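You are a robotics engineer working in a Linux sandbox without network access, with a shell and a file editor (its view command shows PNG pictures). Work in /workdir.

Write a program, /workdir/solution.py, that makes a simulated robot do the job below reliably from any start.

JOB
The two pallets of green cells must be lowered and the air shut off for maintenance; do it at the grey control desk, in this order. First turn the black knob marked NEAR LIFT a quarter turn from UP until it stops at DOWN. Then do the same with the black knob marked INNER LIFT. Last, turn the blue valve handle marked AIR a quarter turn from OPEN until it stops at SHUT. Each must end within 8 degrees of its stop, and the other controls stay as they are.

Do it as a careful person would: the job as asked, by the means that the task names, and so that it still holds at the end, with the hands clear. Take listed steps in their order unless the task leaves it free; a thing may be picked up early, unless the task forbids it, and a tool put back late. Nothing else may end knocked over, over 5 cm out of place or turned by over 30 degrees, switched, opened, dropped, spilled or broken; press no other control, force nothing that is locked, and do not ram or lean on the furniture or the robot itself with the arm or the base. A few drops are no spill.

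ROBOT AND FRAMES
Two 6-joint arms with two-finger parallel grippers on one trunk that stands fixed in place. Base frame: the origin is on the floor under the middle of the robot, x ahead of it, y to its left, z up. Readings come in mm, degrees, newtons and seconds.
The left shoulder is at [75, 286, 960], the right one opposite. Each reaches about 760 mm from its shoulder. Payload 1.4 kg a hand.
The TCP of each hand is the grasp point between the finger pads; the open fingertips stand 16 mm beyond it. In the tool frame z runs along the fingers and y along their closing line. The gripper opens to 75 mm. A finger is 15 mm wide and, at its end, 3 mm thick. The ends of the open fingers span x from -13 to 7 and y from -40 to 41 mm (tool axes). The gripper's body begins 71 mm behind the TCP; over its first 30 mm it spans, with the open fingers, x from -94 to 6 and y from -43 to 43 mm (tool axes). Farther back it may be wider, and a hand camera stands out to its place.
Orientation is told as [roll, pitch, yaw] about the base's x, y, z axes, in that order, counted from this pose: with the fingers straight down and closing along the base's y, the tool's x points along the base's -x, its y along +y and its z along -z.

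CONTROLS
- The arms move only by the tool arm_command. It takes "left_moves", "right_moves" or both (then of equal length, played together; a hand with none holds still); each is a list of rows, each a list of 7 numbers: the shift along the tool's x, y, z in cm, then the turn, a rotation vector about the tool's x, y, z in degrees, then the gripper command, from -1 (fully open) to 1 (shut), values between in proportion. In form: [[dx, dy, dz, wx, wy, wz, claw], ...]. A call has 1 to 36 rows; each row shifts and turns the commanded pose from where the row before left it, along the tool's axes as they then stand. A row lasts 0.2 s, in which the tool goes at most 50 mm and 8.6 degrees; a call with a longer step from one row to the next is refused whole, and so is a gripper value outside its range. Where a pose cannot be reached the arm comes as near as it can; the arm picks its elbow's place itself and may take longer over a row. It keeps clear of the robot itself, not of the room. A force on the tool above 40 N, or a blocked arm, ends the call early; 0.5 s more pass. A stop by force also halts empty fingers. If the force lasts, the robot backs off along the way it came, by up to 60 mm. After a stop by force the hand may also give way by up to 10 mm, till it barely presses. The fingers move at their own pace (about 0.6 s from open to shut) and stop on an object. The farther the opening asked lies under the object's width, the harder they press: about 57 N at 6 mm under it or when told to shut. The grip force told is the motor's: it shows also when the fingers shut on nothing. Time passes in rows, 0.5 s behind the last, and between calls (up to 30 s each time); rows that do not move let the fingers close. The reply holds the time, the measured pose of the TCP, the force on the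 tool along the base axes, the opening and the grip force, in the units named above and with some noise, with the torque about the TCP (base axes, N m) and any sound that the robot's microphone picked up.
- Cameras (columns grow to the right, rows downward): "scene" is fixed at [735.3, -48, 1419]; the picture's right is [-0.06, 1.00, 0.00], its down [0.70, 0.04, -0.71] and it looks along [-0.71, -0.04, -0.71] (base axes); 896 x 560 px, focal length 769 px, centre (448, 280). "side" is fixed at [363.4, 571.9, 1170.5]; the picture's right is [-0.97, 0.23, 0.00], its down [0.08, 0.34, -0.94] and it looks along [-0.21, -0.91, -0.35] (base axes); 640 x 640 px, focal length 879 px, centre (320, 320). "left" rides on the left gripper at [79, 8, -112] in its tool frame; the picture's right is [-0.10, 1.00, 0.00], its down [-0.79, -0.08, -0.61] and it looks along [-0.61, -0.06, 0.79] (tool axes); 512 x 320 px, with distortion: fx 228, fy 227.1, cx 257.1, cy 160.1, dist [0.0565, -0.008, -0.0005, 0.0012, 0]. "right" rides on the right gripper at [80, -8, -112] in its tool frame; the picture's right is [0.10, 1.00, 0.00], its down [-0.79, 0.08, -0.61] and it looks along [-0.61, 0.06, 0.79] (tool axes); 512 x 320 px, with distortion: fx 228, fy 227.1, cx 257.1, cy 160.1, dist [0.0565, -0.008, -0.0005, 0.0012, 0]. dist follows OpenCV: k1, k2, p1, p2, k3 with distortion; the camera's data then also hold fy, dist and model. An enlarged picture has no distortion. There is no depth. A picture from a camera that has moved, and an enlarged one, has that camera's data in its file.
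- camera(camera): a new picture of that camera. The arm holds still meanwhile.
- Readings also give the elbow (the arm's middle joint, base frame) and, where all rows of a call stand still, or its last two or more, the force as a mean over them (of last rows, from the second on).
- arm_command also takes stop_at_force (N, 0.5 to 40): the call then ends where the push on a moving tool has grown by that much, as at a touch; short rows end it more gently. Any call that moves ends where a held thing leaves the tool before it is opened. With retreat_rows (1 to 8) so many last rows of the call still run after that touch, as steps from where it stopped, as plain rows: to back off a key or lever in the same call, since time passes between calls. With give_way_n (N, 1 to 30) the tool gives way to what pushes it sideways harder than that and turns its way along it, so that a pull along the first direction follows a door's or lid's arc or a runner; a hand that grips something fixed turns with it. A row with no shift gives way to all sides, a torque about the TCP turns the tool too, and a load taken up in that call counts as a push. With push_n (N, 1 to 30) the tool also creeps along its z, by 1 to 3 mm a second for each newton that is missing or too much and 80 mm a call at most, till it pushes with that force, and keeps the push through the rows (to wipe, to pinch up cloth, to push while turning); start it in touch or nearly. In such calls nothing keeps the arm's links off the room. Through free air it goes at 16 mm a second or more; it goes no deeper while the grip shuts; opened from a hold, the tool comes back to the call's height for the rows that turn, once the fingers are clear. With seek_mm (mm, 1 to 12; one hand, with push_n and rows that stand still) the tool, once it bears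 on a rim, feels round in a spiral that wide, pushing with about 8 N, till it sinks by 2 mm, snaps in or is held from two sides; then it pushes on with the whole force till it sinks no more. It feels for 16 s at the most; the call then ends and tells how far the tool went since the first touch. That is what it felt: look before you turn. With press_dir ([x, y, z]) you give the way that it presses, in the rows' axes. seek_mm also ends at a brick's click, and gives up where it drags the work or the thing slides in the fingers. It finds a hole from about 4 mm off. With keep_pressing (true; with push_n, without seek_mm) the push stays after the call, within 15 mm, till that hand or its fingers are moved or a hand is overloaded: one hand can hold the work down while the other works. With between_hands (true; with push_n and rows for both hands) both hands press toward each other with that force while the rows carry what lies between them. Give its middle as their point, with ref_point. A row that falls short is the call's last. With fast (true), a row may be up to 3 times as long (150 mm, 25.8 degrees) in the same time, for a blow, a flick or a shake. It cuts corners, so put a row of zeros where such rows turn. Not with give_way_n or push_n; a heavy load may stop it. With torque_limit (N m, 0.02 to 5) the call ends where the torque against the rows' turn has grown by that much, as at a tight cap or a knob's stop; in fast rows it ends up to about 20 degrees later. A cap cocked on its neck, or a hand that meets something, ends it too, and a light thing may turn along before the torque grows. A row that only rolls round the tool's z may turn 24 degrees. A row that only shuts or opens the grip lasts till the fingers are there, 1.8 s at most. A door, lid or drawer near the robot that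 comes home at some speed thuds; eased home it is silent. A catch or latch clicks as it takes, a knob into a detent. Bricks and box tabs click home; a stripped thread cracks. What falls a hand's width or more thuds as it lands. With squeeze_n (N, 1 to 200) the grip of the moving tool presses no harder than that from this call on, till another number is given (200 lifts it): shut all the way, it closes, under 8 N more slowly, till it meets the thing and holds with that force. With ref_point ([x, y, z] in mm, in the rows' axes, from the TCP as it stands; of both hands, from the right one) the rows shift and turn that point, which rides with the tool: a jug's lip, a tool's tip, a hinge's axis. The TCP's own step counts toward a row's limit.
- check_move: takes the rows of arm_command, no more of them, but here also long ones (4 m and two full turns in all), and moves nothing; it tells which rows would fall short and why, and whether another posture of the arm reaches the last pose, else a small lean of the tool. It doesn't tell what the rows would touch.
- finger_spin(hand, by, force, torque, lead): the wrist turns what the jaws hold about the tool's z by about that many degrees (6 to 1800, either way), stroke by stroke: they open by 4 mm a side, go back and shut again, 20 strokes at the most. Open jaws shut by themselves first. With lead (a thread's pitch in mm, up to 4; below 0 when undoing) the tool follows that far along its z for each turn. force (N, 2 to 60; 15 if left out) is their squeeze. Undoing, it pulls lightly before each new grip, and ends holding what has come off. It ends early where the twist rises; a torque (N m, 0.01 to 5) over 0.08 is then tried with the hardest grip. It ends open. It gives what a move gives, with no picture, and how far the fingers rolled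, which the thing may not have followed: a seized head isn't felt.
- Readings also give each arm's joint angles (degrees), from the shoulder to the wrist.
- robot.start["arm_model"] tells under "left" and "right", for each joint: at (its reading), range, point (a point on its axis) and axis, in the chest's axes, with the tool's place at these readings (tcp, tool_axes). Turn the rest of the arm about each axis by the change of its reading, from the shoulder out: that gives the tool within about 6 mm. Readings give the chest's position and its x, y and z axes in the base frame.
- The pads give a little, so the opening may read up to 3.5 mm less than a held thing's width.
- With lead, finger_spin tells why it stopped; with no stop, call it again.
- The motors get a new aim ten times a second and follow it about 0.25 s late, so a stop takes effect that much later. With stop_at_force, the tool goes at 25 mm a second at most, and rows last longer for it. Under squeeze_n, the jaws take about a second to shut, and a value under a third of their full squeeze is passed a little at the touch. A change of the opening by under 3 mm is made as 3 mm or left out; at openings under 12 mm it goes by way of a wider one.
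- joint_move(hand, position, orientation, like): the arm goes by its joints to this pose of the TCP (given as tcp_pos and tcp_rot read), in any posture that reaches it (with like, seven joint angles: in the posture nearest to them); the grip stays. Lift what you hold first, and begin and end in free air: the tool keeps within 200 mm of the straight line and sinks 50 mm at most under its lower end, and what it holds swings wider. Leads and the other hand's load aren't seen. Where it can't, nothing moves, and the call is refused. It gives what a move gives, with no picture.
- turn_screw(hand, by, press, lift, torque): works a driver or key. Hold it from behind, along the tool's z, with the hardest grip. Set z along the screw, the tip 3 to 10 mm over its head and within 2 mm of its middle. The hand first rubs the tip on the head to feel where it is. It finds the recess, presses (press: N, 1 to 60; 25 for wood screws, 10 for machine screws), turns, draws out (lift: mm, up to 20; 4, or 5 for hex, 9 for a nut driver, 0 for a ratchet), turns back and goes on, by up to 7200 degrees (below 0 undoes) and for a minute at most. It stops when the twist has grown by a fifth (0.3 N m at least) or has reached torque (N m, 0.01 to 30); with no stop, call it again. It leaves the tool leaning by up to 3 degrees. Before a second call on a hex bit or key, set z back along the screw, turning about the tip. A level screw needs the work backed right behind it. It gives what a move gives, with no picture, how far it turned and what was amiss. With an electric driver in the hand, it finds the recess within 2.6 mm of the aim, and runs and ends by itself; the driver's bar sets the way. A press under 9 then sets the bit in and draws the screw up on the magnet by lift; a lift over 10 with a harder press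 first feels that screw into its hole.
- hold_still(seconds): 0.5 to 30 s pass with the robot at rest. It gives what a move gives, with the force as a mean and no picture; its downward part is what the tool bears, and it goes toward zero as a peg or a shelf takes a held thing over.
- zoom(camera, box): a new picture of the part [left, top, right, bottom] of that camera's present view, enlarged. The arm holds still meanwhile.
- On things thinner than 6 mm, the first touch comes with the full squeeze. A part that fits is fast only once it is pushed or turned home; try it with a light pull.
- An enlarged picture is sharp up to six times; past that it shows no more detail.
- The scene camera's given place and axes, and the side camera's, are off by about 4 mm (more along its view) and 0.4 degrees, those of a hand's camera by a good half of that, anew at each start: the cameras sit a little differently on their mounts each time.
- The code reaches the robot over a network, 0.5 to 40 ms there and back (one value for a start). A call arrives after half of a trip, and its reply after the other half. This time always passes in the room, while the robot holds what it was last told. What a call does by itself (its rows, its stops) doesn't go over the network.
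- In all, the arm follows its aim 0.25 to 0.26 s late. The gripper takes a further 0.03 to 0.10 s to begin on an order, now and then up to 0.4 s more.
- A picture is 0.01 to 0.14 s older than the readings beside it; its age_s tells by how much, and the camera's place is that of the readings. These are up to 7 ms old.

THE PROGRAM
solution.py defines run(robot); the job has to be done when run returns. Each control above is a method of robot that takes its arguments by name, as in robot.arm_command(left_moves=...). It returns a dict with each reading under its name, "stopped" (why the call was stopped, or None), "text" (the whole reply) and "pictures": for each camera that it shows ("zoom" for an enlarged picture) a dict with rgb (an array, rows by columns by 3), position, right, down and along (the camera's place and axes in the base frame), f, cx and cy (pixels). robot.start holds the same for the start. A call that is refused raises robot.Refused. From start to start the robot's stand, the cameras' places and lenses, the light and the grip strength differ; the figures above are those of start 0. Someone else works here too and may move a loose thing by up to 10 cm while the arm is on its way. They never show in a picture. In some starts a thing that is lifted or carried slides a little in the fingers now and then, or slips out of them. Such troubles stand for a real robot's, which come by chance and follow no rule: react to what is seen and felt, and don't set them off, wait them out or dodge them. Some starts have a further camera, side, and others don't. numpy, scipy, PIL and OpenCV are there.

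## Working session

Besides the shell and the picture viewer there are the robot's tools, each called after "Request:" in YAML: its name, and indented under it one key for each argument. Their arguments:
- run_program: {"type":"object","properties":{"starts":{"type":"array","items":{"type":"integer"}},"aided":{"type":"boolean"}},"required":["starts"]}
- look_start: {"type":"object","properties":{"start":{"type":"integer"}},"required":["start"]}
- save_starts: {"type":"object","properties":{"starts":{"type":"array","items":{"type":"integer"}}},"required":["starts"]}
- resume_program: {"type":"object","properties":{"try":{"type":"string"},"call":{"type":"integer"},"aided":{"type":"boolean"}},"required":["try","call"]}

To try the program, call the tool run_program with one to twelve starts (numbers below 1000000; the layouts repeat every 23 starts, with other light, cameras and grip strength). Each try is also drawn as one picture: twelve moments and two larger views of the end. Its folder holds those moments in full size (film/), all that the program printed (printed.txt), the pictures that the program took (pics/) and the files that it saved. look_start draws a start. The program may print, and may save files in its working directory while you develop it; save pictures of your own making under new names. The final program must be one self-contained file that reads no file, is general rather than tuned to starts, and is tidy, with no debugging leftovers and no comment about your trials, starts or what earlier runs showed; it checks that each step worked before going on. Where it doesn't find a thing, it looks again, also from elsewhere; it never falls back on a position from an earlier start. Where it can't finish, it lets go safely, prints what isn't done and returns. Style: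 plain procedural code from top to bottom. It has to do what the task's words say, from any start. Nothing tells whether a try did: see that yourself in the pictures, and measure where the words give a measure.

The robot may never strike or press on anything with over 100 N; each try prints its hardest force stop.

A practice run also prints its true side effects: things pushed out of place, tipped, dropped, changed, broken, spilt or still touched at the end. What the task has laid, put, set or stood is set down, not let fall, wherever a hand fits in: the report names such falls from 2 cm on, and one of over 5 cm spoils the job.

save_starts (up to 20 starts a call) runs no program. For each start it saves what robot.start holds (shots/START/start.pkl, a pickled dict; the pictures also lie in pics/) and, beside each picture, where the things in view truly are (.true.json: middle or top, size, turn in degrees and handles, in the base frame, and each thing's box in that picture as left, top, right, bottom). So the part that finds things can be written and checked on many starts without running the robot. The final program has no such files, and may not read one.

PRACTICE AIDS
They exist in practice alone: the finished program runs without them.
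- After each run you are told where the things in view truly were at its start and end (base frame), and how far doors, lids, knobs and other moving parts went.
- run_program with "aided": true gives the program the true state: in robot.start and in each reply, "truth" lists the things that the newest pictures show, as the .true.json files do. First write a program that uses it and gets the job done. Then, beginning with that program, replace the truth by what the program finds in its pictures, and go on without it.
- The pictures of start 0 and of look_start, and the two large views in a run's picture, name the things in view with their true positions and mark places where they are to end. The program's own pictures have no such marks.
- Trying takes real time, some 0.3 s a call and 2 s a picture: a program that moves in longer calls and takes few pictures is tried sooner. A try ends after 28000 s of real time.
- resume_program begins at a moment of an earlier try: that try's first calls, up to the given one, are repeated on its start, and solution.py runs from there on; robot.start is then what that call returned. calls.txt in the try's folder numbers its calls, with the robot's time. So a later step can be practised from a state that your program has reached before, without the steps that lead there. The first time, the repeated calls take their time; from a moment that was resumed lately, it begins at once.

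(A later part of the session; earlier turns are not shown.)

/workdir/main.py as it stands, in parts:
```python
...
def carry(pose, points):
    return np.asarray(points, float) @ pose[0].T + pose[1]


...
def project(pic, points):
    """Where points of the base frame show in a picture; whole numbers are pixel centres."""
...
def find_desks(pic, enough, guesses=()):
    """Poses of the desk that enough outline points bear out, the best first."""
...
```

```bash
cd /workdir && sed -n 300,375p main.py; cat runs/009_start4/trace.txt
```

```text
    """What is known of an arm. Its bias is the turn, and the wrist's shift, from the pose as read to the true one."""
    pose = read_pose(robot.start, hand)
    return {"hand": hand, "pose": pose, "joints": np.array(robot.start[hand + "_joint angles"], float),
            "width": robot.start[hand + "_gripper_width"], "opening": FULL_OPENING, "at_desk": False,
            "mount": compose(inverse(pose), camera_pose(robot.start["pictures"][hand])),
            "mount_error": np.zeros(3), "calibrated": False, "bias": (np.eye(3), np.zeros(3))}


def as_read(arm, desk, pose):
    """The reading at which the hand truly has this pose over the desk."""
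    axes, place = compose(desk, pose)
    read_axes = arm["bias"][0].T @ axes
    return read_axes, place + (axes - read_axes) @ WRIST - arm["bias"][1]


def over_desk(arm, desk):
    """The pose that the hand truly has over the desk."""
    read_axes, place = arm["pose"]
    axes = arm["bias"][0] @ read_axes
    return compose(inverse(desk), (axes, place + (read_axes - axes) @ WRIST + arm["bias"][1]))


def grip_pose(foot_y, pointer, lean, height, back=0.0):
    """The tool astride a handle's bar, its camera at the pointer's end and its wrist leaning that way."""
    heading = turn_about("z", pointer - 180)
    axes = heading @ DOWNWARD @ turn_about("y", -lean)
    return axes, np.array([0, foot_y, height + 8]) - axes @ [0, 0, 8] - heading @ [back, 0, 0]


def pose_of_joints(robot, hand, joints):
    model = robot.start["arm_model"][hand]
    pose = np.array(robot.start["chest axes"], float).T, np.array(robot.start["chest position"], float)
    for axis, point, at, angle in zip(model["axis"], model["point"], model["at"], joints):
        turn = turn_by(np.array(axis) * (angle - at))
        pose = compose(pose, (turn, point - turn @ point))
    return compose(pose, (np.array(model["tool_axes"]).T, np.array(model["tcp"])))


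def joints_for_pose(robot, hand, pose):
    """Joint angles for a pose, and the degrees they have to spare from their ends and from a stretched elbow."""
    low, high = np.array(robot.start["arm_model"][hand]["range"], float).T
    moving = high > low

    def miss(angles):
        axes, place = pose_of_joints(robot, hand, np.insert(angles, 2, 0))
        return np.r_[place - pose[1], 3 * turn_between(axes, pose[0])]

    fit = least_squares(miss, [30, 35, 85, 55, 90, 0], bounds=(low[moving], high[moving]), xtol=1e-4)
    joints = np.insert(fit.x, 2, 0)
    spare = min(np.minimum(joints - low, high - joints)[moving].min(), joints[3] - 25)
    return joints, spare if np.linalg.norm(fit.fun) < 2 else -np.inf


def play(robot, arm, poses, step_mm=30.0, step_degrees=7.0, **options):
    """Moves the hand by the steps between these poses as read; tells why it was stopped, if it was."""
    hand, claw, rows = arm["hand"], 1 - 2 * arm["opening"] / FULL_OPENING, []
    for (axes, start), (end_axes, end) in zip(poses, poses[1:]):
        turn = turn_between(axes, end_axes)
        count = int(max(np.linalg.norm(end - start) / step_mm, np.linalg.norm(turn) / step_degrees)) + 1
        for k in range(count):
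            shift_cm = (end - start) @ axes @ turn_by(turn * k / count) / count / 10
            rows.append([*shift_cm.tolist(), *(turn / count).tolist(), claw])
    for first in range(0, len(rows), 36):
        reply = robot.arm_command(**{hand + "_moves": rows[first:first + 36]}, **options)
        arm.update(pose=read_pose(reply, hand), joints=np.array(reply[hand + "_joint angles"], float),
                   width=reply[hand + "_gripper_width"])
        if reply["stopped"]:
            return reply["stopped"]
    return None


def move(robot, arm, poses, *steps, **options):
    stopped = play(robot, arm, poses, *steps, **options)
    if stopped:
        raise Setback(f"the {arm['hand']} arm was stopped ({stopped})")

cmd left 5.2 23  F [1.1, -2.5, 2.1] [-0.01, 0.04, 0.07] w 74.9 q [0.3, -20.1, 0.0, 85.4, 75.0, 90.1, 0.5]  
cmd right 9.1 17  F [0.3, 3.2, -1.0] [-0.03, 0.02, -0.06] w 74.9 q [0.5, -20.1, 0.0, 85.4, 74.9, 90.5, 0.6]  
desk 353 [369.   91.8 803. ] [ 0.   0.  -0.3]
cmd left 13.0 15  F [-0.9, 3.1, -0.1] [0.0, 0.07, -0.06] w 74.9 q [52.6, 26.3, 0.0, 83.8, 63.5, 97.9, 51.3]  
  sight 370 [ -78.7 -107.4  122.1] [ -0.4 -10.    1.2] bias [-0.3  0.1  1.8] [3.2 0.5 1.3]
names 0 [ 89.2  11.   -4.8 -22. ]
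names -115 [12.6 79.6 51.7 14.2]
names -230 [ 2.4 39.8 75.  18.4]
grip -230 left 25
cmd left 16.3 8  F [-4.8, 12.6, -3.3] [-0.06, 0.04, -0.09] w 74.9 q [64.9, 48.2, 0.0, 56.5, 63.7, 112.3, 60.8]  
  sight 380 [ -69.8 -231.2   86.2] [ -0.1 -24.8   0.2] bias [-0.4  0.2  1.7] [ 2.5 -0.6 -0.7]
cmd left 17.5 1  F [3.0, -7.1, 1.8] [0.08, 0.06, 0.0] w 74.9 q [65.0, 48.4, 0.0, 59.6, 60.3, 112.3, 60.8]  
mount True left [ 0.4 -0.9  1.9]
cmd left 19.4 6  F [-1.3, 0.4, -0.1] [0.02, -0.03, 0.07] w 40.1 q [58.4, 57.6, 0.0, 42.8, 65.1, 111.6, 53.9]  
  sight 325 [  -8.2 -231.5   73.8] [ -0.2 -25.8   0.1] bias [-0.6 -0.   1.5] [-2.3 -1.9  0.9]
pointer -230 180.1385515799974
cmd left 21.3 3 {'stop_at_force': 20} F [-1.2, 1.3, 0.9] [0.01, -0.01, 0.02] w 40.1 q [57.9, 58.8, 0.0, 44.4, 62.8, 110.9, 53.3]  
  sight 314 [  -4.2 -230.1   56.4] [  0.2 -25.   -0.2] bias [-0.6 -0.   1.4] [-2.  -1.6  1. ]
cmd left 23.1 3 {'stop_at_force': 20} F [0.8, -1.8, 1.6] [0.05, 0.01, 0.05] w 40.1 q [57.8, 59.0, 0.0, 48.8, 57.7, 110.9, 53.3]  
  sight 296 [  -2.5 -231.1   35.4] [ -0.2 -25.3   0. ] bias [-0.6  0.   1.4] [-1.8 -1.6  1. ]
cmd left 24.4 2 {'stop_at_force': 20} F [-6.8, 12.9, -0.4] [-0.02, -0.07, -0.06] w 40.1 q [57.8, 59.3, 0.0, 50.5, 56.4, 110.8, 53.5]  
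  sight 287 [  -3.6 -228.5   25.7] [  0.3 -24.9  -0.1] bias [-0.5 -0.1  1.4] [-1.4 -1.4  1.7]
cmd left 27.0 6 {'squeeze_n': 35} F [-0.8, 0.8, 1.2] [0.12, 0.04, 0.03] w 27.6 q [57.7, 59.2, 0.0, 50.5, 56.1, 110.8, 53.4]  
cmd left 28.7 6  F [-1.5, 0.5, 1.3] [0.0, 0.0, 0.03] w 27.6 q [57.7, 59.2, 0.0, 50.5, 56.1, 110.8, 53.4]  
cmd left 30.6 6  F [-2.3, 4.4, 0.1] [-0.04, 0.03, 0.0] w 39.6 q [57.7, 59.3, 0.0, 50.7, 56.1, 110.7, 53.4]  
cmd left 32.1 5  F [-0.5, 1.3, -0.9] [-0.01, -0.03, 0.01] w 39.6 q [57.7, 59.6, 0.0, 41.0, 66.2, 110.7, 53.4]  
cmd left 32.9 1  F [6.6, -7.7, -1.3] [-0.03, 0.01, -0.09] w 39.6 q [58.3, 57.9, 0.0, 42.7, 66.4, 110.9, 54.4]  
  sight 331 [  -9.1 -225.6   69.6] [  0.8 -24.3   0.3] bias [-0.5  0.1  1.7] [ 0.7 -0.5  0.2]
pointer -230 179.84984684750992
cmd left 34.7 3 {'stop_at_force': 20} F [4.7, -8.2, 1.5] [-0.01, 0.03, 0.04] w 39.6 q [58.3, 57.4, 0.0, 45.2, 62.2, 110.9, 54.1]  
  sight 313 [  -5.2 -232.9   64.7] [ -1.3 -25.5   1. ] bias [-0.5  0.1  1.7] [-0.2 -0.6  0.3]
cmd left 36.1 2 {'stop_at_force': 20} F [1.4, -3.5, 1.6] [0.08, 0.06, 0.04] w 39.6 q [58.1, 58.3, 0.0, 45.2, 61.7, 110.9, 52.8]  
  sight 312 [  -4.7 -232.6   57.7] [ -0.4 -25.4  -0.6] bias [-0.6  0.1  1.5] [-1.3 -1.3  1. ]
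cmd left 37.9 3 {'stop_at_force': 20} F [-4.3, 6.5, 0.6] [-0.01, 0.05, -0.04] w 39.6 q [58.1, 58.7, 0.0, 49.3, 57.7, 110.9, 53.0]  
  sight 306 [  -5.6 -230.9   35.8] [  0.1 -25.1  -0.8] bias [-0.6  0.1  1.3] [-1.6 -1.3  1.3]
cmd left 39.4 2 {'stop_at_force': 20} F [3.7, -6.9, 0.4] [0.07, 0.06, -0.07] w 39.6 q [57.8, 59.2, 0.0, 50.8, 55.8, 110.9, 53.0]  
  sight 288 [  -3.2 -230.    24.8] [  0.2 -25.1  -0.5] bias [-0.6 -0.   1.3] [-1.5 -1.7  1.2]
cmd left 41.9 6 {'squeeze_n': 35} F [-4.1, 8.0, 0.8] [-0.17, -0.1, -0.05] w 27.6 q [57.8, 59.4, 0.0, 50.5, 56.1, 110.7, 53.2]  
cmd left 43.7 6  F [-4.1, 6.6, 0.5] [-0.13, -0.1, -0.01] w 27.6 q [57.8, 59.5, 0.0, 50.5, 56.1, 110.7, 53.2]  
cmd left 46.4 6  F [-0.3, 0.4, -0.5] [-0.02, -0.01, 0.02] w 39.6 q [57.9, 59.4, 0.0, 50.5, 56.0, 110.7, 53.2]  
cmd left 47.9 5  F [-1.4, 3.2, -1.0] [-0.07, 0.0, -0.02] w 39.6 q [57.7, 60.0, 0.0, 38.6, 67.7, 110.7, 53.2]  
cmd left 49.1 3  F [4.3, -9.2, 0.7] [-0.01, 0.03, -0.07] w 39.6 q [59.6, 54.9, 0.0, 47.9, 64.4, 110.9, 55.3]  
  sight 370 [ -23.2 -225.8   71.2] [  0.6 -24.2  -0.1] bias [-0.5  0.1  1.7] [ 0.7 -0.6  0.2]
pointer -230 179.7497723992051
cmd left 51.1 4 {'stop_at_force': 20} F [-6.4, 12.7, -2.1] [-0.09, 0.01, 0.04] w 39.6 q [58.5, 57.2, 0.0, 45.5, 62.1, 111.2, 54.2]  
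  sight 316 [  -8.2 -234.3   65.4] [ -1.2 -25.8   0.6] bias [-0.6  0.   1.4] [-2.2 -1.4  1.5]
cmd left 52.6 2 {'stop_at_force': 20} F [0.1, -0.1, 2.3] [0.05, -0.02, 0.02] w 39.6 q [57.7, 58.5, 0.0, 45.2, 61.5, 111.0, 52.9]  
  sight 302 [  -1.5 -230.6   55.4] [ -0.3 -25.4  -0.2] bias [-0.6 -0.   1.5] [-2.2 -1.6  0.9]
cmd left 54.3 3 {'stop_at_force': 20} F [0.2, -2.0, 0.8] [0.02, -0.03, 0.01] w 39.6 q [57.8, 59.0, 0.0, 49.4, 57.4, 111.0, 52.7]  
  sight 289 [  -2.3 -229.    33. ] [  0.3 -25.2  -0.7] bias [-0.5 -0.   1.5] [-1.1 -1.2  0.9]
cmd left 55.5 1 {'stop_at_force': 20} F [1.8, -3.2, 1.7] [0.05, 0.03, -0.04] w 39.6 q [57.8, 59.6, 0.0, 49.1, 57.1, 110.8, 52.8]  
  sight 294 [  -2.2 -230.1   28.7] [  0.3 -25.   -0.7] bias [-0.5  0.   1.5] [-0.8 -1.2  0.9]
cmd left 58.8 6 {'squeeze_n': 35} F [0.1, -0.9, 1.5] [-0.17, -0.13, -0.05] w 8.9 q [57.8, 59.6, 0.0, 49.6, 56.7, 110.8, 53.1]  
cmd left 63.5 21 {'torque_limit': 0.8} F [-0.1, -1.1, 0.6] [0.26, 0.14, 0.02] w 9.1 q [53.2, 53.2, 0.0, 62.5, 42.0, 77.3, -29.8]  
cmd left 66.7 20 {'torque_limit': 0.25} F [-0.3, -0.1, -0.4] [-0.09, -0.33, 0.1] w 9.1 q [52.9, 54.9, 0.0, 59.0, 45.7, 74.9, -36.5] stopped in row 13 (left hand): the torque grew by the amount asked; the commanded pose is now the measured one ['heard: click']
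cmd left 68.6 6  F [1.1, -1.8, 1.2] [0.0, 0.03, 0.02] w 40.1 q [52.9, 54.9, 0.0, 59.1, 45.7, 74.9, -36.5]  
cmd left 70.2 5  F [-2.3, 2.2, -2.7] [0.0, -0.05, 0.01] w 40.1 q [52.9, 54.1, 0.0, 52.2, 54.7, 74.9, -36.5]  
cmd left 71.3 3  F [3.9, -6.7, 1.0] [0.09, -0.03, 0.04] w 40.1 q [51.0, 47.0, 0.0, 59.9, 53.8, 74.5, -38.0]  
  sight 222 [  -1.  -201.2   84.9] [ -0.2 -23.7 -89.6] bias [0.8 0.5 1.7] [-1.5 -1.8  1.8]
pointer -230 89.99275025534595
grip -115 left 10
cmd left 77.2 24  F [-1.1, -0.4, -0.4] [-0.06, 0.01, -0.05] w 40.1 q [44.8, 42.1, 0.0, 70.7, 58.3, 95.7, 41.7]  
  sight 387 [   2.8 -121.9   71.9] [ -1.9 -10.4  -0.6] bias [-0.2  0.   1.6] [-0.6 -2.4  3. ]
pointer -115 180.08683879841723
cmd left 79.1 3 {'stop_at_force': 20} F [-4.0, 3.3, 0.2] [-0.06, 0.0, -0.09] w 40.1 q [44.9, 41.9, 0.0, 73.8, 56.6, 96.8, 42.8]  
  sight 369 [  -0.  -114.5   59.6] [ -0.5 -10.3   0.4] bias [-0.3 -0.   1.7] [ 0.2 -1.7  3.2]
cmd left 80.4 1 {'stop_at_force': 20} F [0.0, 1.2, 1.2] [0.01, 0.03, -0.06] w 40.1 q [44.9, 41.9, 0.0, 74.1, 56.3, 96.9, 42.9]  
  sight 369 [  -0.2 -114.2   58.2] [ -0.4 -10.3   0.5] bias [-0.2 -0.   1.7] [ 0.7 -1.3  3.2]
cmd left 82.3 3 {'stop_at_force': 20} F [0.7, -1.0, 1.4] [0.0, 0.09, -0.05] w 40.1 q [45.0, 43.8, 0.0, 75.6, 53.4, 97.3, 42.9]  
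  sight 311 [   1.3 -114.    37.7] [  0.2 -10.3   0.5] bias [-0.2 -0.1  1.9] [ 1.3 -0.8  3.2]
cmd left 83.7 2 {'stop_at_force': 20} F [-1.8, 1.1, 1.1] [0.02, 0.03, 0.02] w 40.1 q [45.1, 44.6, 0.0, 77.0, 51.6, 97.1, 42.8]  
  sight 297 [  -0.6 -112.6   26.2] [ 0.4 -9.9  0.3] bias [-0.1 -0.1  2. ] [ 1.7 -0.6  3.3]
cmd left 87.1 6 {'squeeze_n': 35} F [3.6, -2.7, 2.4] [0.0, 0.26, -0.09] w 9.1 q [45.3, 44.5, 0.0, 77.2, 51.1, 97.0, 42.6]  
cmd left 92.0 22 {'torque_limit': 0.8} F [2.3, -2.6, 3.0] [-0.21, -0.34, 0.1] w 9.1 q [47.5, 44.5, 0.0, 77.2, 49.9, 83.7, -37.5]  
cmd left 95.4 20 {'torque_limit': 0.25} F [0.7, -1.2, 0.1] [-0.18, -0.05, 0.06] w 9.1 q [47.7, 44.5, 0.0, 77.1, 50.6, 82.7, -43.7] stopped in row 14 (left hand): the torque grew by the amount asked; the commanded pose is now the measured one ['heard: click']
cmd left 97.3 6  F [-0.3, -1.6, 0.3] [0.01, -0.04, 0.07] w 40.1 q [47.6, 44.5, 0.0, 77.2, 50.6, 82.7, -43.9]  
cmd left 98.9 5  F [0.1, -0.3, -2.0] [-0.02, -0.03, 0.08] w 40.1 q [47.6, 42.5, 0.0, 71.5, 59.4, 82.7, -44.1]  
cmd left 99.6 1  F [6.8, -6.0, -0.9] [0.02, 0.07, -0.05] w 40.1 q [47.8, 42.1, 0.0, 70.5, 60.4, 83.1, -44.1]  
  sight 229 [  -2.2 -113.7   71.1] [  0.5  -9.6 -90.3] bias [ 0.2 -0.5  1.8] [-2.9  0.2  1.6]
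pointer -115 90.52868301212108
grip 0 left 10
cmd left 102.3 8  F [5.2, -3.9, 0.6] [0.08, 0.0, 0.08] w 40.1 q [35.3, 26.0, 0.0, 95.8, 52.7, 81.0, -56.1]  
  sight 257 [ 3.1 -1.2 74.9] [ -0.4 -10.2 -89.9] bias [ 0.3 -0.   1.7] [ 0.  -1.1  3.9]
pointer 0 90.10677464632528
cmd left 104.2 3 {'stop_at_force': 20} F [1.7, -0.7, 1.4] [0.01, 0.02, 0.01] w 40.1 q [35.4, 26.0, 0.0, 99.9, 47.6, 81.1, -56.0]  
  sight 237 [ 1.6  0.1 58.1] [  0.5 -10.8 -90. ] bias [-0.  -0.1  1.8] [0.2 0.1 4.1]
cmd left 106.2 3 {'stop_at_force': 20} F [3.1, -0.6, 0.4] [0.03, 0.09, 0.0] w 40.1 q [35.7, 27.6, 0.0, 102.1, 44.3, 81.5, -56.0]  
  sight 204 [ 0.3  2.1 39.6] [  0.2 -10.4 -89.8] bias [-0.1  0.   2. ] [1.5 1.4 4. ]
cmd left 107.6 2 {'stop_at_force': 20} F [-1.3, 1.0, 2.2] [-0.01, 0.04, 0.04] w 40.1 q [35.6, 29.3, 0.0, 102.5, 42.6, 81.5, -56.0]  
  sight 185 [ 1.4  1.5 27.8] [ -0.1 -10.1 -89.8] bias [-0.  0.  2.] [1.3 0.5 4.1]
cmd left 110.8 6 {'squeeze_n': 35} F [-3.0, 1.4, 0.5] [-0.29, -0.36, 0.0] w 9.1 q [35.7, 29.4, 0.0, 102.6, 42.8, 81.6, -56.0]  
cmd left 115.5 21 {'torque_limit': 0.8} F [0.0, 2.4, 2.1] [-0.52, -0.13, -0.09] w 9.1 q [33.2, 29.6, 0.0, 102.6, 39.6, 94.1, 23.7]  
cmd left 119.8 20 {'torque_limit': 0.25} F [0.1, 0.0, 0.9] [-0.09, -0.02, -0.07] w 9.1 q [32.8, 29.5, 0.0, 102.6, 40.2, 94.9, 30.0] stopped in row 16 (left hand): the torque grew by the amount asked; the commanded pose is now the measured one ['heard: click']
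cmd left 121.8 6  F [-0.6, -0.1, 0.7] [0.01, 0.01, -0.03] w 40.1 q [32.7, 29.5, 0.0, 102.6, 40.2, 94.9, 30.0]  
cmd left 123.3 5  F [-1.5, 1.7, -1.5] [-0.01, -0.02, -0.08] w 40.1 q [32.7, 25.9, 0.0, 97.7, 49.7, 94.9, 30.1]  
cmd left 124.0 1  F [1.5, -0.6, -0.6] [-0.02, 0.07, -0.08] w 40.1 q [33.0, 25.8, 0.0, 97.0, 48.9, 95.0, 30.7]  
  sight 258 [ 0.  -1.8 71.4] [-0.4 -9.5  0.1] bias [-0.5  0.1  1.8] [2.5 0.2 3.7]
pointer 0 179.6630568049124
cmd left 126.3 6  F [-3.2, 5.0, -1.5] [-0.08, 0.06, -0.08] w 40.1 q [53.0, 25.8, 0.0, 85.6, 61.3, 98.1, 50.5]  
  sight 390 [ -81.2 -110.3  119.4] [ -0.8 -10.8   0.1] bias [-0.3  0.1  1.8] [ 1.9 -0.1  3.3]
pointer -230 90.15125802190558
pointer -115 90.39899544870869
pointer 0 179.45383815866697
cmd left 133.6 30  F [-0.4, -1.9, -1.3] [-0.03, -0.01, 0.05] w 40.1 q [2.4, -20.1, 0.0, 84.4, 75.5, 92.2, 1.7]  
```

View /workdir/runs/009_start4/film.png

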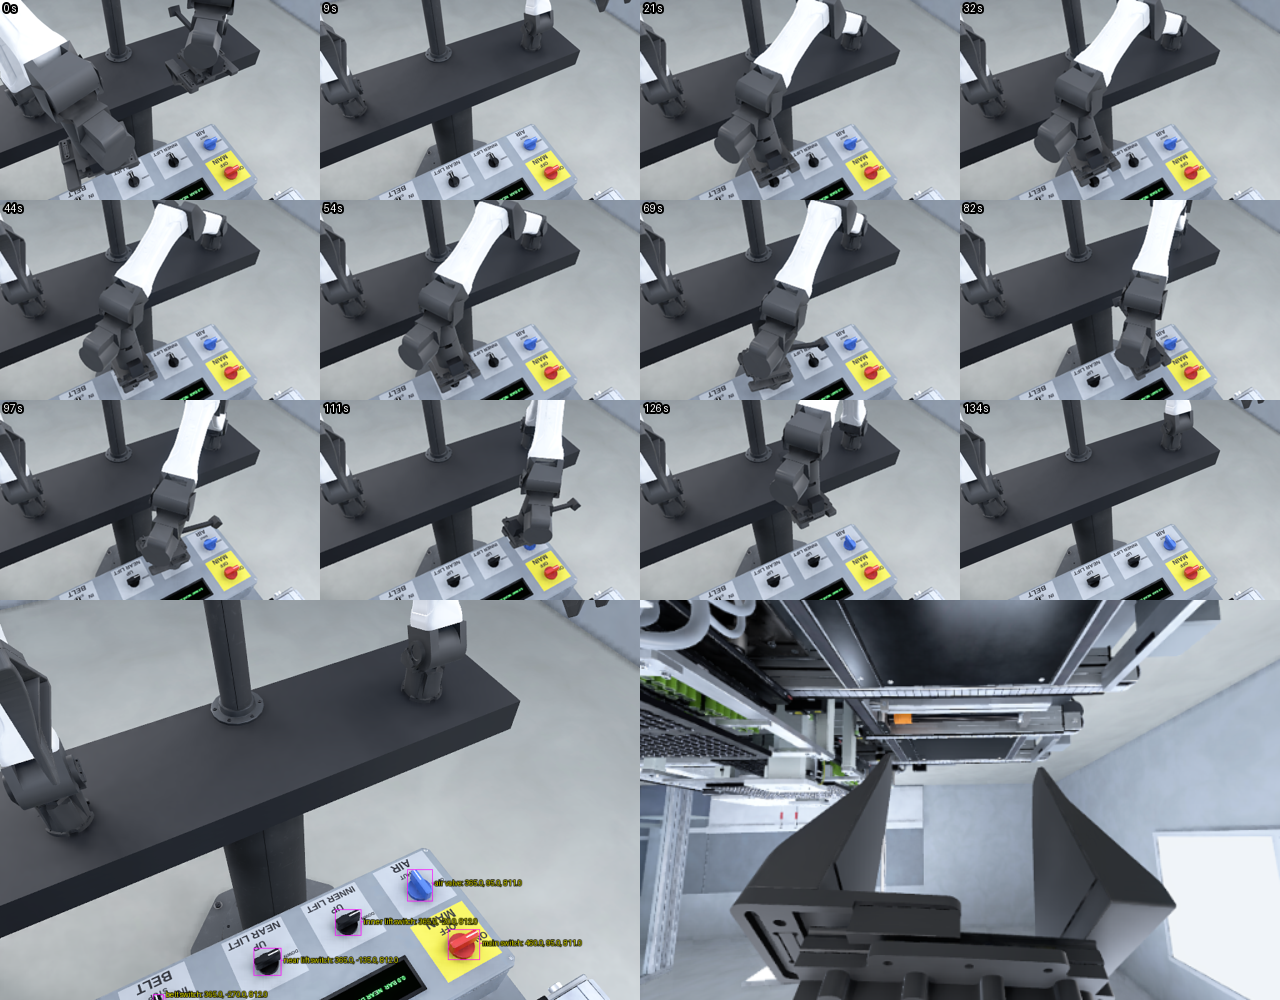

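```bash
cd /workdir && cat shots/4/pics/000_scene.true.json | head -80; cat runs/009_start213/trace.txt; cat runs/009_start4/printed.txt runs/009_start213/printed.txt
```

```text
{"time_s": 0.0, "things": [{"name": "near lift switch", "centre": [365.0, -135.0, 812.0], "handles": [[365.0, -135.0, 818.0]], "moves": "turns", "axis": [0.0, 0.0, -1.0], "pivot": [365.0, -135.0, 800.0], "now": 0.0, "shut_open": [0.0, 90.0], "box": [360, 482, 391, 525]}, {"name": "inner lift switch", "centre": [365.0, -20.0, 812.0], "handles": [[365.0, -20.0, 818.0]], "moves": "turns", "axis": [0.0, 0.0, -1.0], "pivot": [365.0, -20.0, 800.0], "now": 0.0, "shut_open": [0.0, 90.0], "box": [471, 428, 501, 469]}, {"name": "air valve", "centre": [365.0, 95.0, 811.0], "handles": [[365.0, 95.0, 818.0]], "moves": "turns", "axis": [0.0, 0.0, -1.0], "pivot": [365.0, 95.0, 800.0], "now": 90.0, "shut_open": [0.0, 90.0], "box": [569, 383, 609, 421]}, {"name": "belt switch", "centre": [365.0, -270.0, 812.0], "handles": [[365.0, -270.0, 818.0]], "moves": "turns", "axis": [0.0, 0.0, -1.0], "pivot": [365.0, -270.0, 800.0], "now": 0.0, "shut_open": [-60.0, 60.0], "box": [214, 552, 228, 560]}, {"name": "reset button", "centre": [460.0, -195.0, 805.0], "handles": [[460.0, -195.0, 809.0]], "moves": "slides", "axis": [0.0, 0.0, -1.0], "now": -0.0, "shut_open": [0.0, 4.0]}, {"name": "emergency stop button", "centre": [460.0, -295.0, 835.0], "handles": [[460.0, -295.0, 840.0]], "moves": "slides", "axis": [0.0, 0.0, -1.0], "now": 0.0, "shut_open": [0.0, 8.0]}, {"name": "main switch", "centre": [460.0, 95.0, 811.0], "handles": [[460.0, 95.0, 818.0]], "moves": "turns", "axis": [0.0, 0.0, -1.0], "pivot": [460.0, 95.0, 800.0], "now": 90.0, "shut_open": [0.0, 90.0], "box": [627, 461, 671, 503]}]}cmd left 5.4 24  F [-1.7, -1.4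, -3.0] [-0.07, -0.03, 0.02] w 75.0 q [0.3, -19.9, 0.0, 84.9, 75.4, 90.0, 0.5]  
desk 424 [365.8  45.8 793.4] [ 0.  0. -0.]
cmd left 9.8 17  F [-4.3, 7.5, -1.2] [0.05, 0.14, -0.07] w 75.0 q [56.2, 35.3, 0.0, 73.0, 66.0, 98.1, 55.4]  
  sight 347 [-70.9 -90.6 103.1] [ 1.6 -7.4  1.1] bias [1.7 2.6 1.7] [ 18.5   8.7 -14.7]
names 0 [ 88.9  10.9  -4.6 -21.8]
names -115 [12.8 79.8 52.1 14. ]
names -230 [ 2.3 40.  75.2 18.3]
grip -230 right -5
cmd left 17.9 33  F [1.2, -2.9, 2.5] [0.04, -0.04, 0.06] w 75.0 q [2.1, -20.8, 0.0, 85.7, 74.8, 91.6, 1.6]  
cmd right 23.0 23  F [-1.6, -2.8, -3.3] [-0.03, -0.06, 0.12] w 75.0 q [-0.2, -19.7, 0.0, 84.9, 75.1, 89.7, -0.2]  
cmd right 26.1 13  F [-0.8, -0.2, 1.8] [-0.06, 0.03, 0.02] w 75.0 q [17.9, 24.8, 0.0, 96.3, 62.7, 88.8, 17.8]  
  sight 429 [ -14.3 -229.1   90.5] [ 1.2  2.6 -1.5] bias [ 1.1 -1.3 -1.7] [-6.7 -1.8 -3.2]
cmd right 27.2 1  F [-4.2, -1.9, -0.3] [0.04, 0.03, -0.02] w 75.0 q [18.2, 28.9, 0.0, 96.2, 62.6, 89.0, 17.4]  
mount True right [ 2.7 -1.3 -1.9]
cmd right 28.2 2  F [-0.7, 0.4, -0.9] [-0.04, -0.02, -0.05] w 40.0 q [17.9, 31.2, 0.0, 91.3, 63.1, 89.1, 16.0]  
  sight 411 [   4.  -227.1   70.6] [0.4 4.  0.2] bias [ 1.1 -1.5 -1.8] [-4.9 -2.6 -4.5]
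pointer -230 179.8283702706845
cmd right 29.9 3 {'stop_at_force': 20} F [2.6, 0.4, 1.5] [0.0, 0.05, 0.0] w 40.0 q [17.7, 32.6, 0.0, 92.6, 61.0, 89.2, 15.8]  
  sight 384 [   3.8 -229.2   57.3] [0.2 4.6 0.4] bias [ 1.1 -1.5 -1.6] [-4.7 -2.7 -4.2]
cmd right 31.7 3 {'stop_at_force': 20} F [0.6, 1.0, 2.0] [0.03, 0.06, 0.04] w 40.0 q [17.6, 34.4, 0.0, 95.3, 57.2, 89.4, 16.1]  
  sight 340 [   0.7 -230.7   35.3] [-0.2  5.1  0. ] bias [ 1.1 -1.5 -1.5] [-4.6 -2.4 -4.4]
cmd right 33.0 1 {'stop_at_force': 20} F [0.5, 0.3, 1.6] [0.04, 0.03, 0.01] w 40.0 q [17.6, 34.9, 0.0, 96.2, 55.5, 89.3, 16.2]  
  sight 319 [   0.6 -230.7   27.9] [-0.1  4.9 -0. ] bias [ 1.1 -1.5 -1.5] [-4.6 -2.5 -4.1]
cmd right 36.3 6 {'squeeze_n': 35} F [-2.3, -0.2, 1.0] [0.08, -0.24, 0.02] w 9.0 q [17.7, 35.0, 0.0, 96.2, 55.3, 89.3, 16.4]  
cmd right 41.1 21 {'torque_limit': 0.8} F [-2.1, -2.3, 1.4] [0.14, -0.64, 0.1] w 9.0 q [10.5, 22.0, 0.0, 117.0, 42.8, 85.7, 92.2]  
cmd right 44.6 20 {'torque_limit': 0.25} F [-0.3, 0.4, 0.1] [0.09, -0.2, 0.03] w 9.0 q [10.5, 20.7, 0.0, 119.0, 41.6, 85.5, 98.4] stopped in row 14 (right hand): the torque grew by the amount asked; the commanded pose is now the measured one ['heard: click']
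cmd right 46.5 6  F [2.1, -0.8, 0.0] [-0.02, 0.01, 0.09] w 40.0 q [10.5, 20.6, 0.0, 119.0, 41.5, 85.5, 98.9]  
cmd right 48.1 5  F [0.9, -0.2, -3.1] [0.0, -0.04, 0.07] w 40.0 q [10.5, 15.6, 0.0, 114.6, 51.7, 85.5, 99.2]  
cmd right 48.8 1  F [3.1, -0.6, -0.8] [0.04, 0.01, 0.01] w 40.0 q [10.7, 15.2, 0.0, 113.9, 51.5, 85.8, 99.3]  
  sight 197 [   0.2 -231.6   73.3] [  0.5   5.2 -90.1] bias [ 1.2 -1.7 -1.7] [-8.3 -5.  -4.8]
pointer -230 90.68268685979471
grip -115 left 10
cmd right 57.0 36  F [-0.9, 0.7, -1.3] [0.05, 0.04, -0.03] w 40.0 q [2.1, -20.1, 0.0, 84.7, 75.2, 90.1, 14.4]  
cmd right 58.5 4  F [0.0, 2.1, -3.7] [0.02, -0.09, -0.11] w 40.0 q [0.3, -20.0, 0.0, 84.6, 75.2, 90.1, 0.3]  
cmd left 62.8 19  F [-2.9, 6.9, -2.0] [0.02, 0.06, -0.08] w 75.0 q [54.7, 41.8, 0.0, 64.3, 65.1, 98.8, 52.5]  
  sight 402 [ -38.2 -111.7   92.9] [-0.1 -9.7  0. ] bias [1.6 2.6 1.6] [ 18.8   8.8 -14.8]
cmd left 63.9 1  F [-2.2, 4.0, 1.0] [0.0, 0.05, -0.02] w 75.0 q [54.6, 43.0, 0.0, 66.4, 61.1, 98.8, 52.5]  
mount True left [ 0.6 -1.4  7.1]
cmd left 65.0 3  F [-7.2, 9.3, -2.2] [-0.1, 0.01, 0.03] w 40.0 q [52.0, 49.3, 0.0, 57.2, 64.1, 99.2, 49.9]  
  sight 390 [  -9.9 -120.    72.8] [  0.  -10.7   0.1] bias [1.4 2.3 1.6] [11.1  6.3 -8.6]
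pointer -115 180.0043538196959
cmd left 67.0 3 {'stop_at_force': 20} F [-1.4, 0.9, 1.6] [0.05, 0.0, 0.03] w 40.0 q [50.7, 50.9, 0.0, 58.1, 62.1, 98.9, 48.8]  
  sight 355 [  -1.  -114.    56.1] [  0.7 -10.1   0.2] bias [1.6 2.4 1.6] [10.8  6.2 -9.2]
cmd left 68.8 3 {'stop_at_force': 20} F [0.8, -3.0, 2.5] [0.07, -0.01, 0.08] w 40.0 q [50.7, 51.1, 0.0, 62.2, 57.1, 98.6, 48.2]  
  sight 309 [  -0.9 -114.9   37.2] [  0.  -10.4  -0.2] bias [1.6 2.4 1.7] [10.9  6.7 -9.1]
cmd left 70.1 2 {'stop_at_force': 20} F [-0.3, -1.0, 1.2] [0.04, -0.02, 0.02] w 40.0 q [50.6, 51.6, 0.0, 63.3, 55.3, 98.0, 48.3]  
  sight 301 [  -0.9 -115.7   28.2] [ -0.4 -10.1  -0.1] bias [1.6 2.4 1.6] [10.8  6.6 -8.9]
cmd left 73.4 6 {'squeeze_n': 35} F [-1.6, 0.8, 1.1] [0.02, -0.06, 0.02] w 9.0 q [50.6, 52.1, 0.0, 63.0, 55.7, 97.9, 48.2]  
cmd left 78.4 22 {'torque_limit': 0.8} F [-1.6, -1.5, 1.4] [0.3, -0.46, 0.08] w 9.0 q [52.8, 52.2, 0.0, 62.9, 53.6, 85.2, -32.5]  
cmd left 81.7 20 {'torque_limit': 0.25} F [-0.5, -0.6, -0.4] [-0.27, -0.21, 0.03] w 9.0 q [53.0, 52.1, 0.0, 62.8, 54.3, 84.5, -38.0] stopped in row 13 (left hand): the torque grew by the amount asked; the commanded pose is now the measured one ['heard: click']
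cmd left 83.6 6  F [1.9, -1.7, 1.3] [0.03, 0.05, 0.1] w 40.0 q [53.1, 52.1, 0.0, 62.8, 54.4, 84.4, -38.0]  
cmd left 85.1 5  F [-0.2, 1.3, -2.7] [-0.03, -0.06, 0.04] w 40.0 q [53.0, 51.6, 0.0, 55.0, 63.7, 84.4, -38.2]  
cmd left 85.8 1  F [2.6, -5.3, 0.3] [0.0, 0.05, 0.01] w 40.0 q [52.9, 51.0, 0.0, 54.6, 64.3, 84.5, -38.6]  
  sight 230 [  -1.9 -113.5   69.8] [  0.1  -9.4 -90.4] bias [1.9 1.9 1.4] [  8.4   7.9 -10.6]
pointer -115 90.16828137886445
grip 0 left 10
cmd left 89.2 11  F [6.5, -6.9, 0.4] [0.06, 0.03, 0.07] w 40.0 q [42.8, 29.8, 0.0, 89.3, 51.0, 82.5, -48.0]  
  sight 241 [ 1.2 -3.2 75.3] [ -0.2 -10.7 -89.6] bias [1.5 2.6 1.6] [ 9.2  7.4 -8.6]
pointer 0 90.01563336124676
cmd left 91.2 3 {'stop_at_force': 20} F [1.2, -1.5, -0.6] [0.03, 0.04, 0.06] w 40.0 q [42.5, 29.9, 0.0, 93.3, 46.5, 82.6, -48.7]  
  sight 256 [-0.   1.2 58.1] [  0.3 -11.  -90. ] bias [1.3 2.5 1.7] [ 8.8  8.2 -8.3]
cmd left 93.0 3 {'stop_at_force': 20} F [-0.7, 1.9, 1.0] [-0.02, 0.04, 0.03] w 40.0 q [42.6, 31.5, 0.0, 95.3, 43.2, 83.0, -48.7]  
  sight 210 [ 0.8  2.6 40.1] [  0.3 -10.6 -89.9] bias [1.2 2.6 1.8] [ 9.7  9.3 -7.9]
cmd left 94.2 1 {'stop_at_force': 20} F [-4.7, 5.2, 0.1] [-0.08, -0.02, -0.03] w 40.0 q [42.8, 32.4, 0.0, 95.1, 43.3, 83.1, -48.8]  
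  sight 206 [ 0.1  3.4 35.1] [ -0.2 -10.1 -89.9] bias [1.1 2.6 2. ] [10.7 10.8 -7.7]
cmd left 95.5 1 {'stop_at_force': 20} F [-0.7, 2.5, 0.6] [0.01, 0.05, -0.03] w 40.0 q [42.9, 33.5, 0.0, 95.0, 42.5, 83.3, -48.8]  
  sight 178 [ 1.8  3.  28.8] [ -0.3  -9.7 -89.9] bias [1.3 2.6 2. ] [11.1 10.3 -7.8]
cmd left 98.8 6 {'squeeze_n': 35} F [-2.8, 3.5, 1.5] [-0.4, -0.38, 0.0] w 9.0 q [43.1, 33.5, 0.0, 95.1, 42.6, 83.3, -48.6]  
cmd left 103.7 21 {'torque_limit': 0.8} F [0.9, 1.2, 2.0] [-0.57, -0.2, -0.14] w 9.0 q [40.6, 33.7, 0.0, 94.9, 41.1, 96.1, 31.6]  
cmd left 107.8 20 {'torque_limit': 0.25} F [0.1, 0.4, -0.6] [-0.29, -0.01, -0.07] w 9.0 q [40.3, 33.6, 0.0, 94.9, 41.8, 96.8, 37.6] stopped in row 15 (left hand): the torque grew by the amount asked; the commanded pose is now the measured one ['heard: click']
cmd left 109.7 6  F [0.7, 0.7, -0.1] [-0.02, -0.01, -0.06] w 40.0 q [40.3, 33.6, 0.0, 94.9, 41.8, 96.8, 37.7]  
cmd left 111.2 5  F [-2.4, 3.1, -2.6] [-0.07, -0.04, -0.08] w 40.0 q [40.3, 30.8, 0.0, 89.5, 51.1, 96.8, 37.8]  
cmd left 112.0 1  F [6.0, -6.7, 0.3] [0.14, 0.03, 0.05] w 40.0 q [40.4, 30.1, 0.0, 89.5, 49.7, 97.0, 38.5]  
  sight 248 [ 0.7 -3.1 72. ] [-0.3 -9.8  0.3] bias [1.  3.  1.6] [11.6  7.9 -9.9]
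pointer 0 179.45356724361395
cmd left 114.2 6  F [-3.3, 6.7, -1.5] [-0.09, 0.01, -0.06] w 40.0 q [58.5, 34.4, 0.0, 70.9, 65.0, 100.2, 55.8]  
  sight 403 [ -76.6 -109.5  123.3] [ -0.6 -11.5  -0.2] bias [1.7 2.3 1.6] [13.2  6.8 -8.9]
pointer -230 90.79298182468581
pointer -115 90.081127762053
pointer 0 179.43531193280168
cmd left 122.1 33  F [-1.5, -2.8, -4.3] [0.0, -0.07, 0.1] w 40.0 q [2.1, -20.0, 0.0, 84.4, 76.0, 92.2, 1.5]  
NEAR LIFT: the fingers do not hold the bar (opening 28 mm).
NEAR LIFT: the fingers do not hold the bar (opening 28 mm).
NEAR LIFT is at DOWN, 0.2 degrees from its stop.
INNER LIFT is at DOWN, 0.4 degrees from its stop.
AIR is at SHUT, 0.5 degrees from its stop.
Both lifts are down and the air is shut off.
NEAR LIFT is at DOWN, 0.8 degrees from its stop.
INNER LIFT is at DOWN, 0.1 degrees from its stop.
AIR is at SHUT, 0.6 degrees from its stop.
Both lifts are down and the air is shut off.
```

```bash
cd /workdir && python3 -c "
from PIL import Image
ims=[Image.open(f'runs/009_start4/pics/{n}.png').convert('RGB') for n in ['026_left','044_left','062_left','019_zoom','009_zoom','098_zoom']]
W=Image.new('RGB',(1536,1440))
for i,m in enumerate(ims):
    W.paste(m.resize((768,480),Image.LANCZOS),((i%2)*768,(i//2)*480))
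W.save('/tmp/a.png')"
```

```text
(no output)
```

View /tmp/a.png

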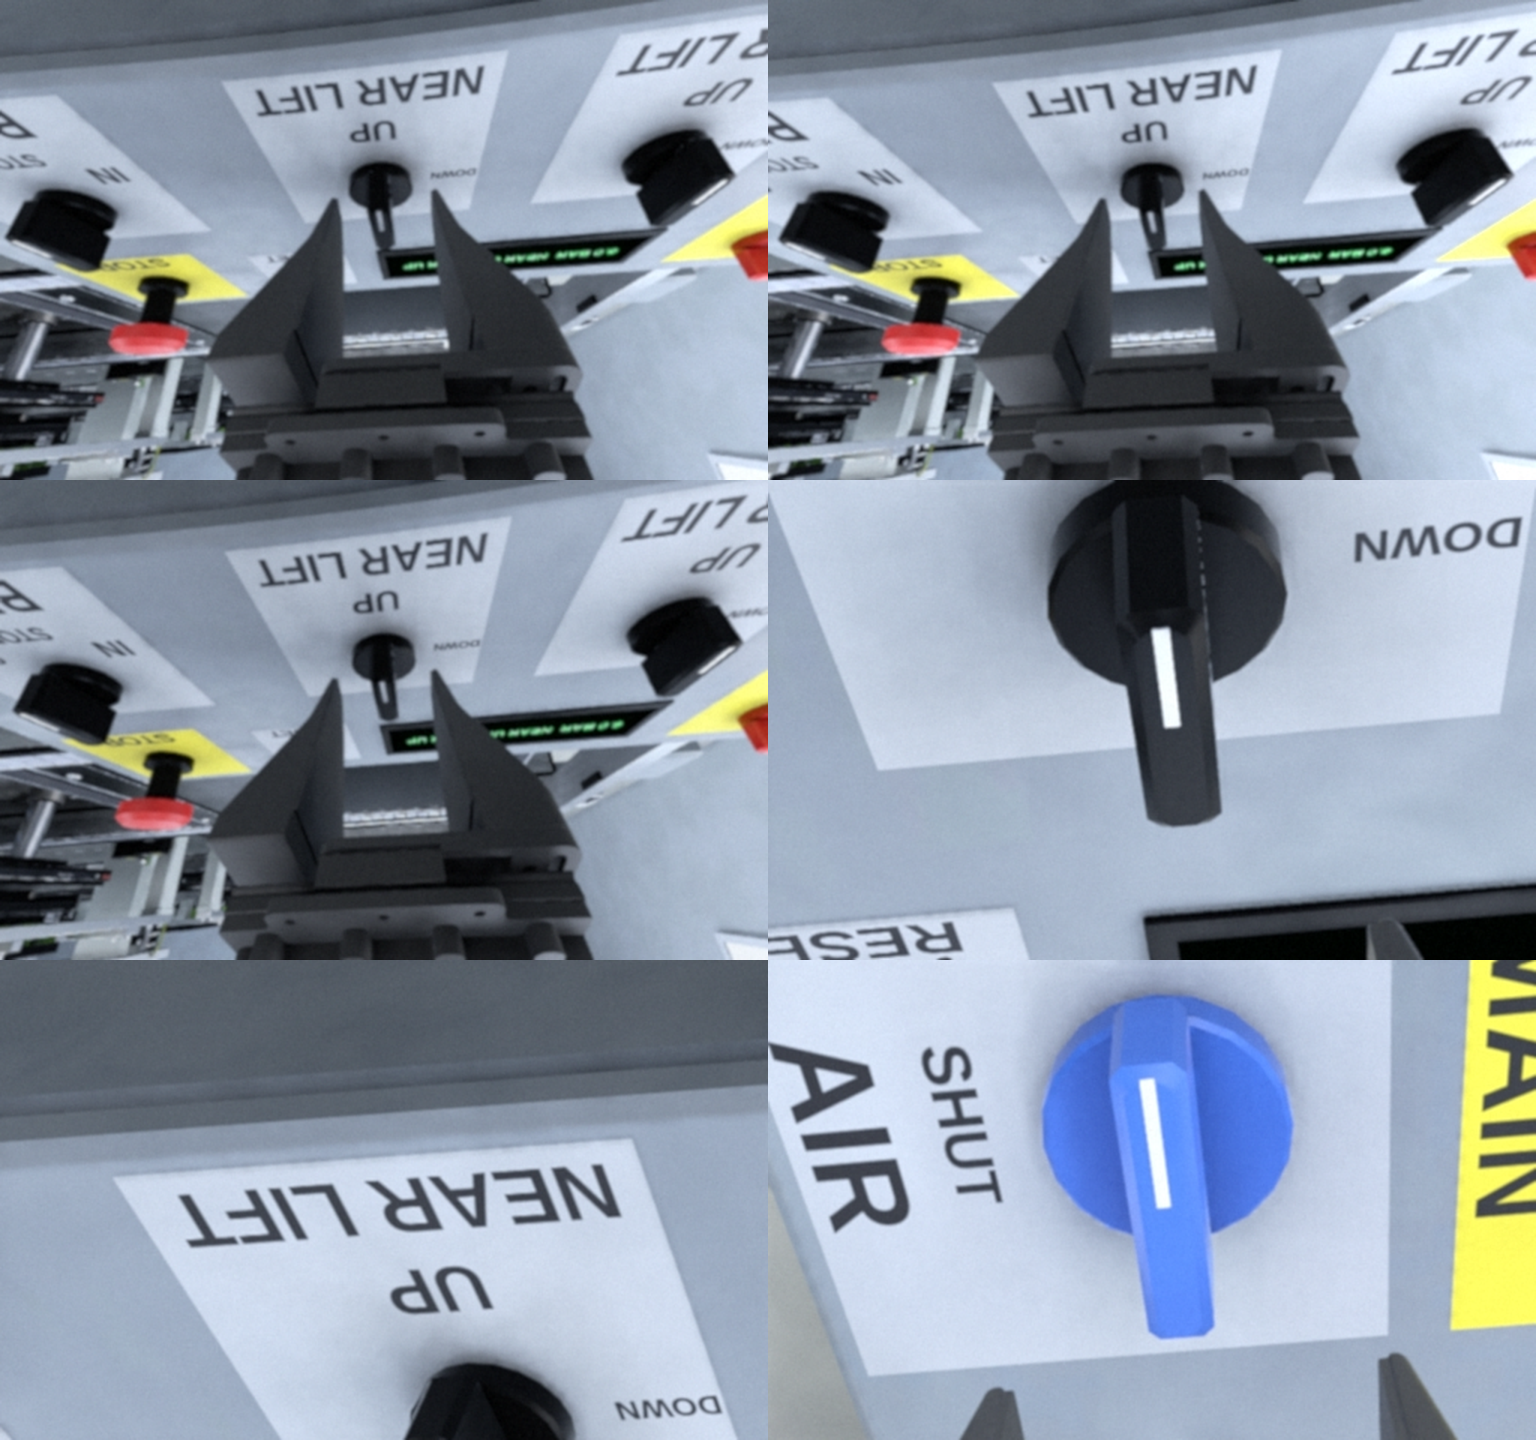

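```bash
cd /workdir && cat runs/009_start4/pics/019_zoom.json; echo; cat runs/009_start4/pics/018_left.json; echo; cat > sk.py <<'E'
import json,numpy as np,cv2,main as M
from PIL import Image
def load(p):
    d=json.load(open(p+'.json')); d['rgb']=np.array(Image.open(p+'.png').convert('RGB')); d['position']=np.array(d['position'],float); return d
out=[]
for run,a,b,fy,R in [('009_start4','018_left','019_zoom',-230,14),('009_start4','097_left','098_zoom',0,17),('009_start4','026_left',None,-115,14),('009_start4','062_left',None,-365,14)]:
    p=load(f'runs/{run}/pics/{a}')
    seen=M.find_desks(p,100,[(np.eye(3),np.array([365,95,800.]))])[0]
    z=load(f'runs/{run}/pics/{b}') if b else p
    s=2 if b else 8
    im=cv2.resize((255*(z['rgb']/255.)**0.5).astype(np.uint8),None,fx=s,fy=s,interpolation=cv2.INTER_CUBIC)
    t=np.radians(np.arange(0,360,4))
    for h,c in ((0,(0,255,0)),(6,(255,0,0)),(8,(255,255,0)),(10,(0,255,255))):
        px=(M.project(z,M.carry(seen,np.stack([R*np.cos(t),fy+R*np.sin(t),0*t+h],1)))+.5)*s-.5
        for q in px: cv2.circle(im,tuple(np.round(q).astype(int)),1,c,-1)
    c=((M.project(z,M.carry(seen,[0,fy,10]))+.5)*s).astype(int)
    im=np.pad(im,((400,400),(400,400),(0,0)))
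    out.append(im[c[1]+100:c[1]+700,c[0]+100:c[0]+700])
Image.fromarray(np.vstack([np.hstack(out[:2]),np.hstack(out[2:])])).save('/tmp/a.png')
E
python3 sk.py
```

```text
{"position": [241.4, -126.8, 942.7], "right": [0.1156, 0.992, 0.0507], "down": [0.4389, -0.0968, 0.8933], "along": [0.891, -0.0811, -0.4466], "f": 993.6, "cx": 269.6, "cy": 441.8, "age_s": 0.034}
{"position": [241.5, -126.8, 942.9], "right": [0.1158, 0.992, 0.0503], "down": [0.4389, -0.0966, 0.8934], "along": [0.8911, -0.0814, -0.4465], "f": 228.0, "cx": 257.1, "cy": 160.1, "fy": 227.1, "dist": [0.0565, -0.008, -0.0005, 0.0012, 0], "model": "radial", "age_s": 0.025}
```

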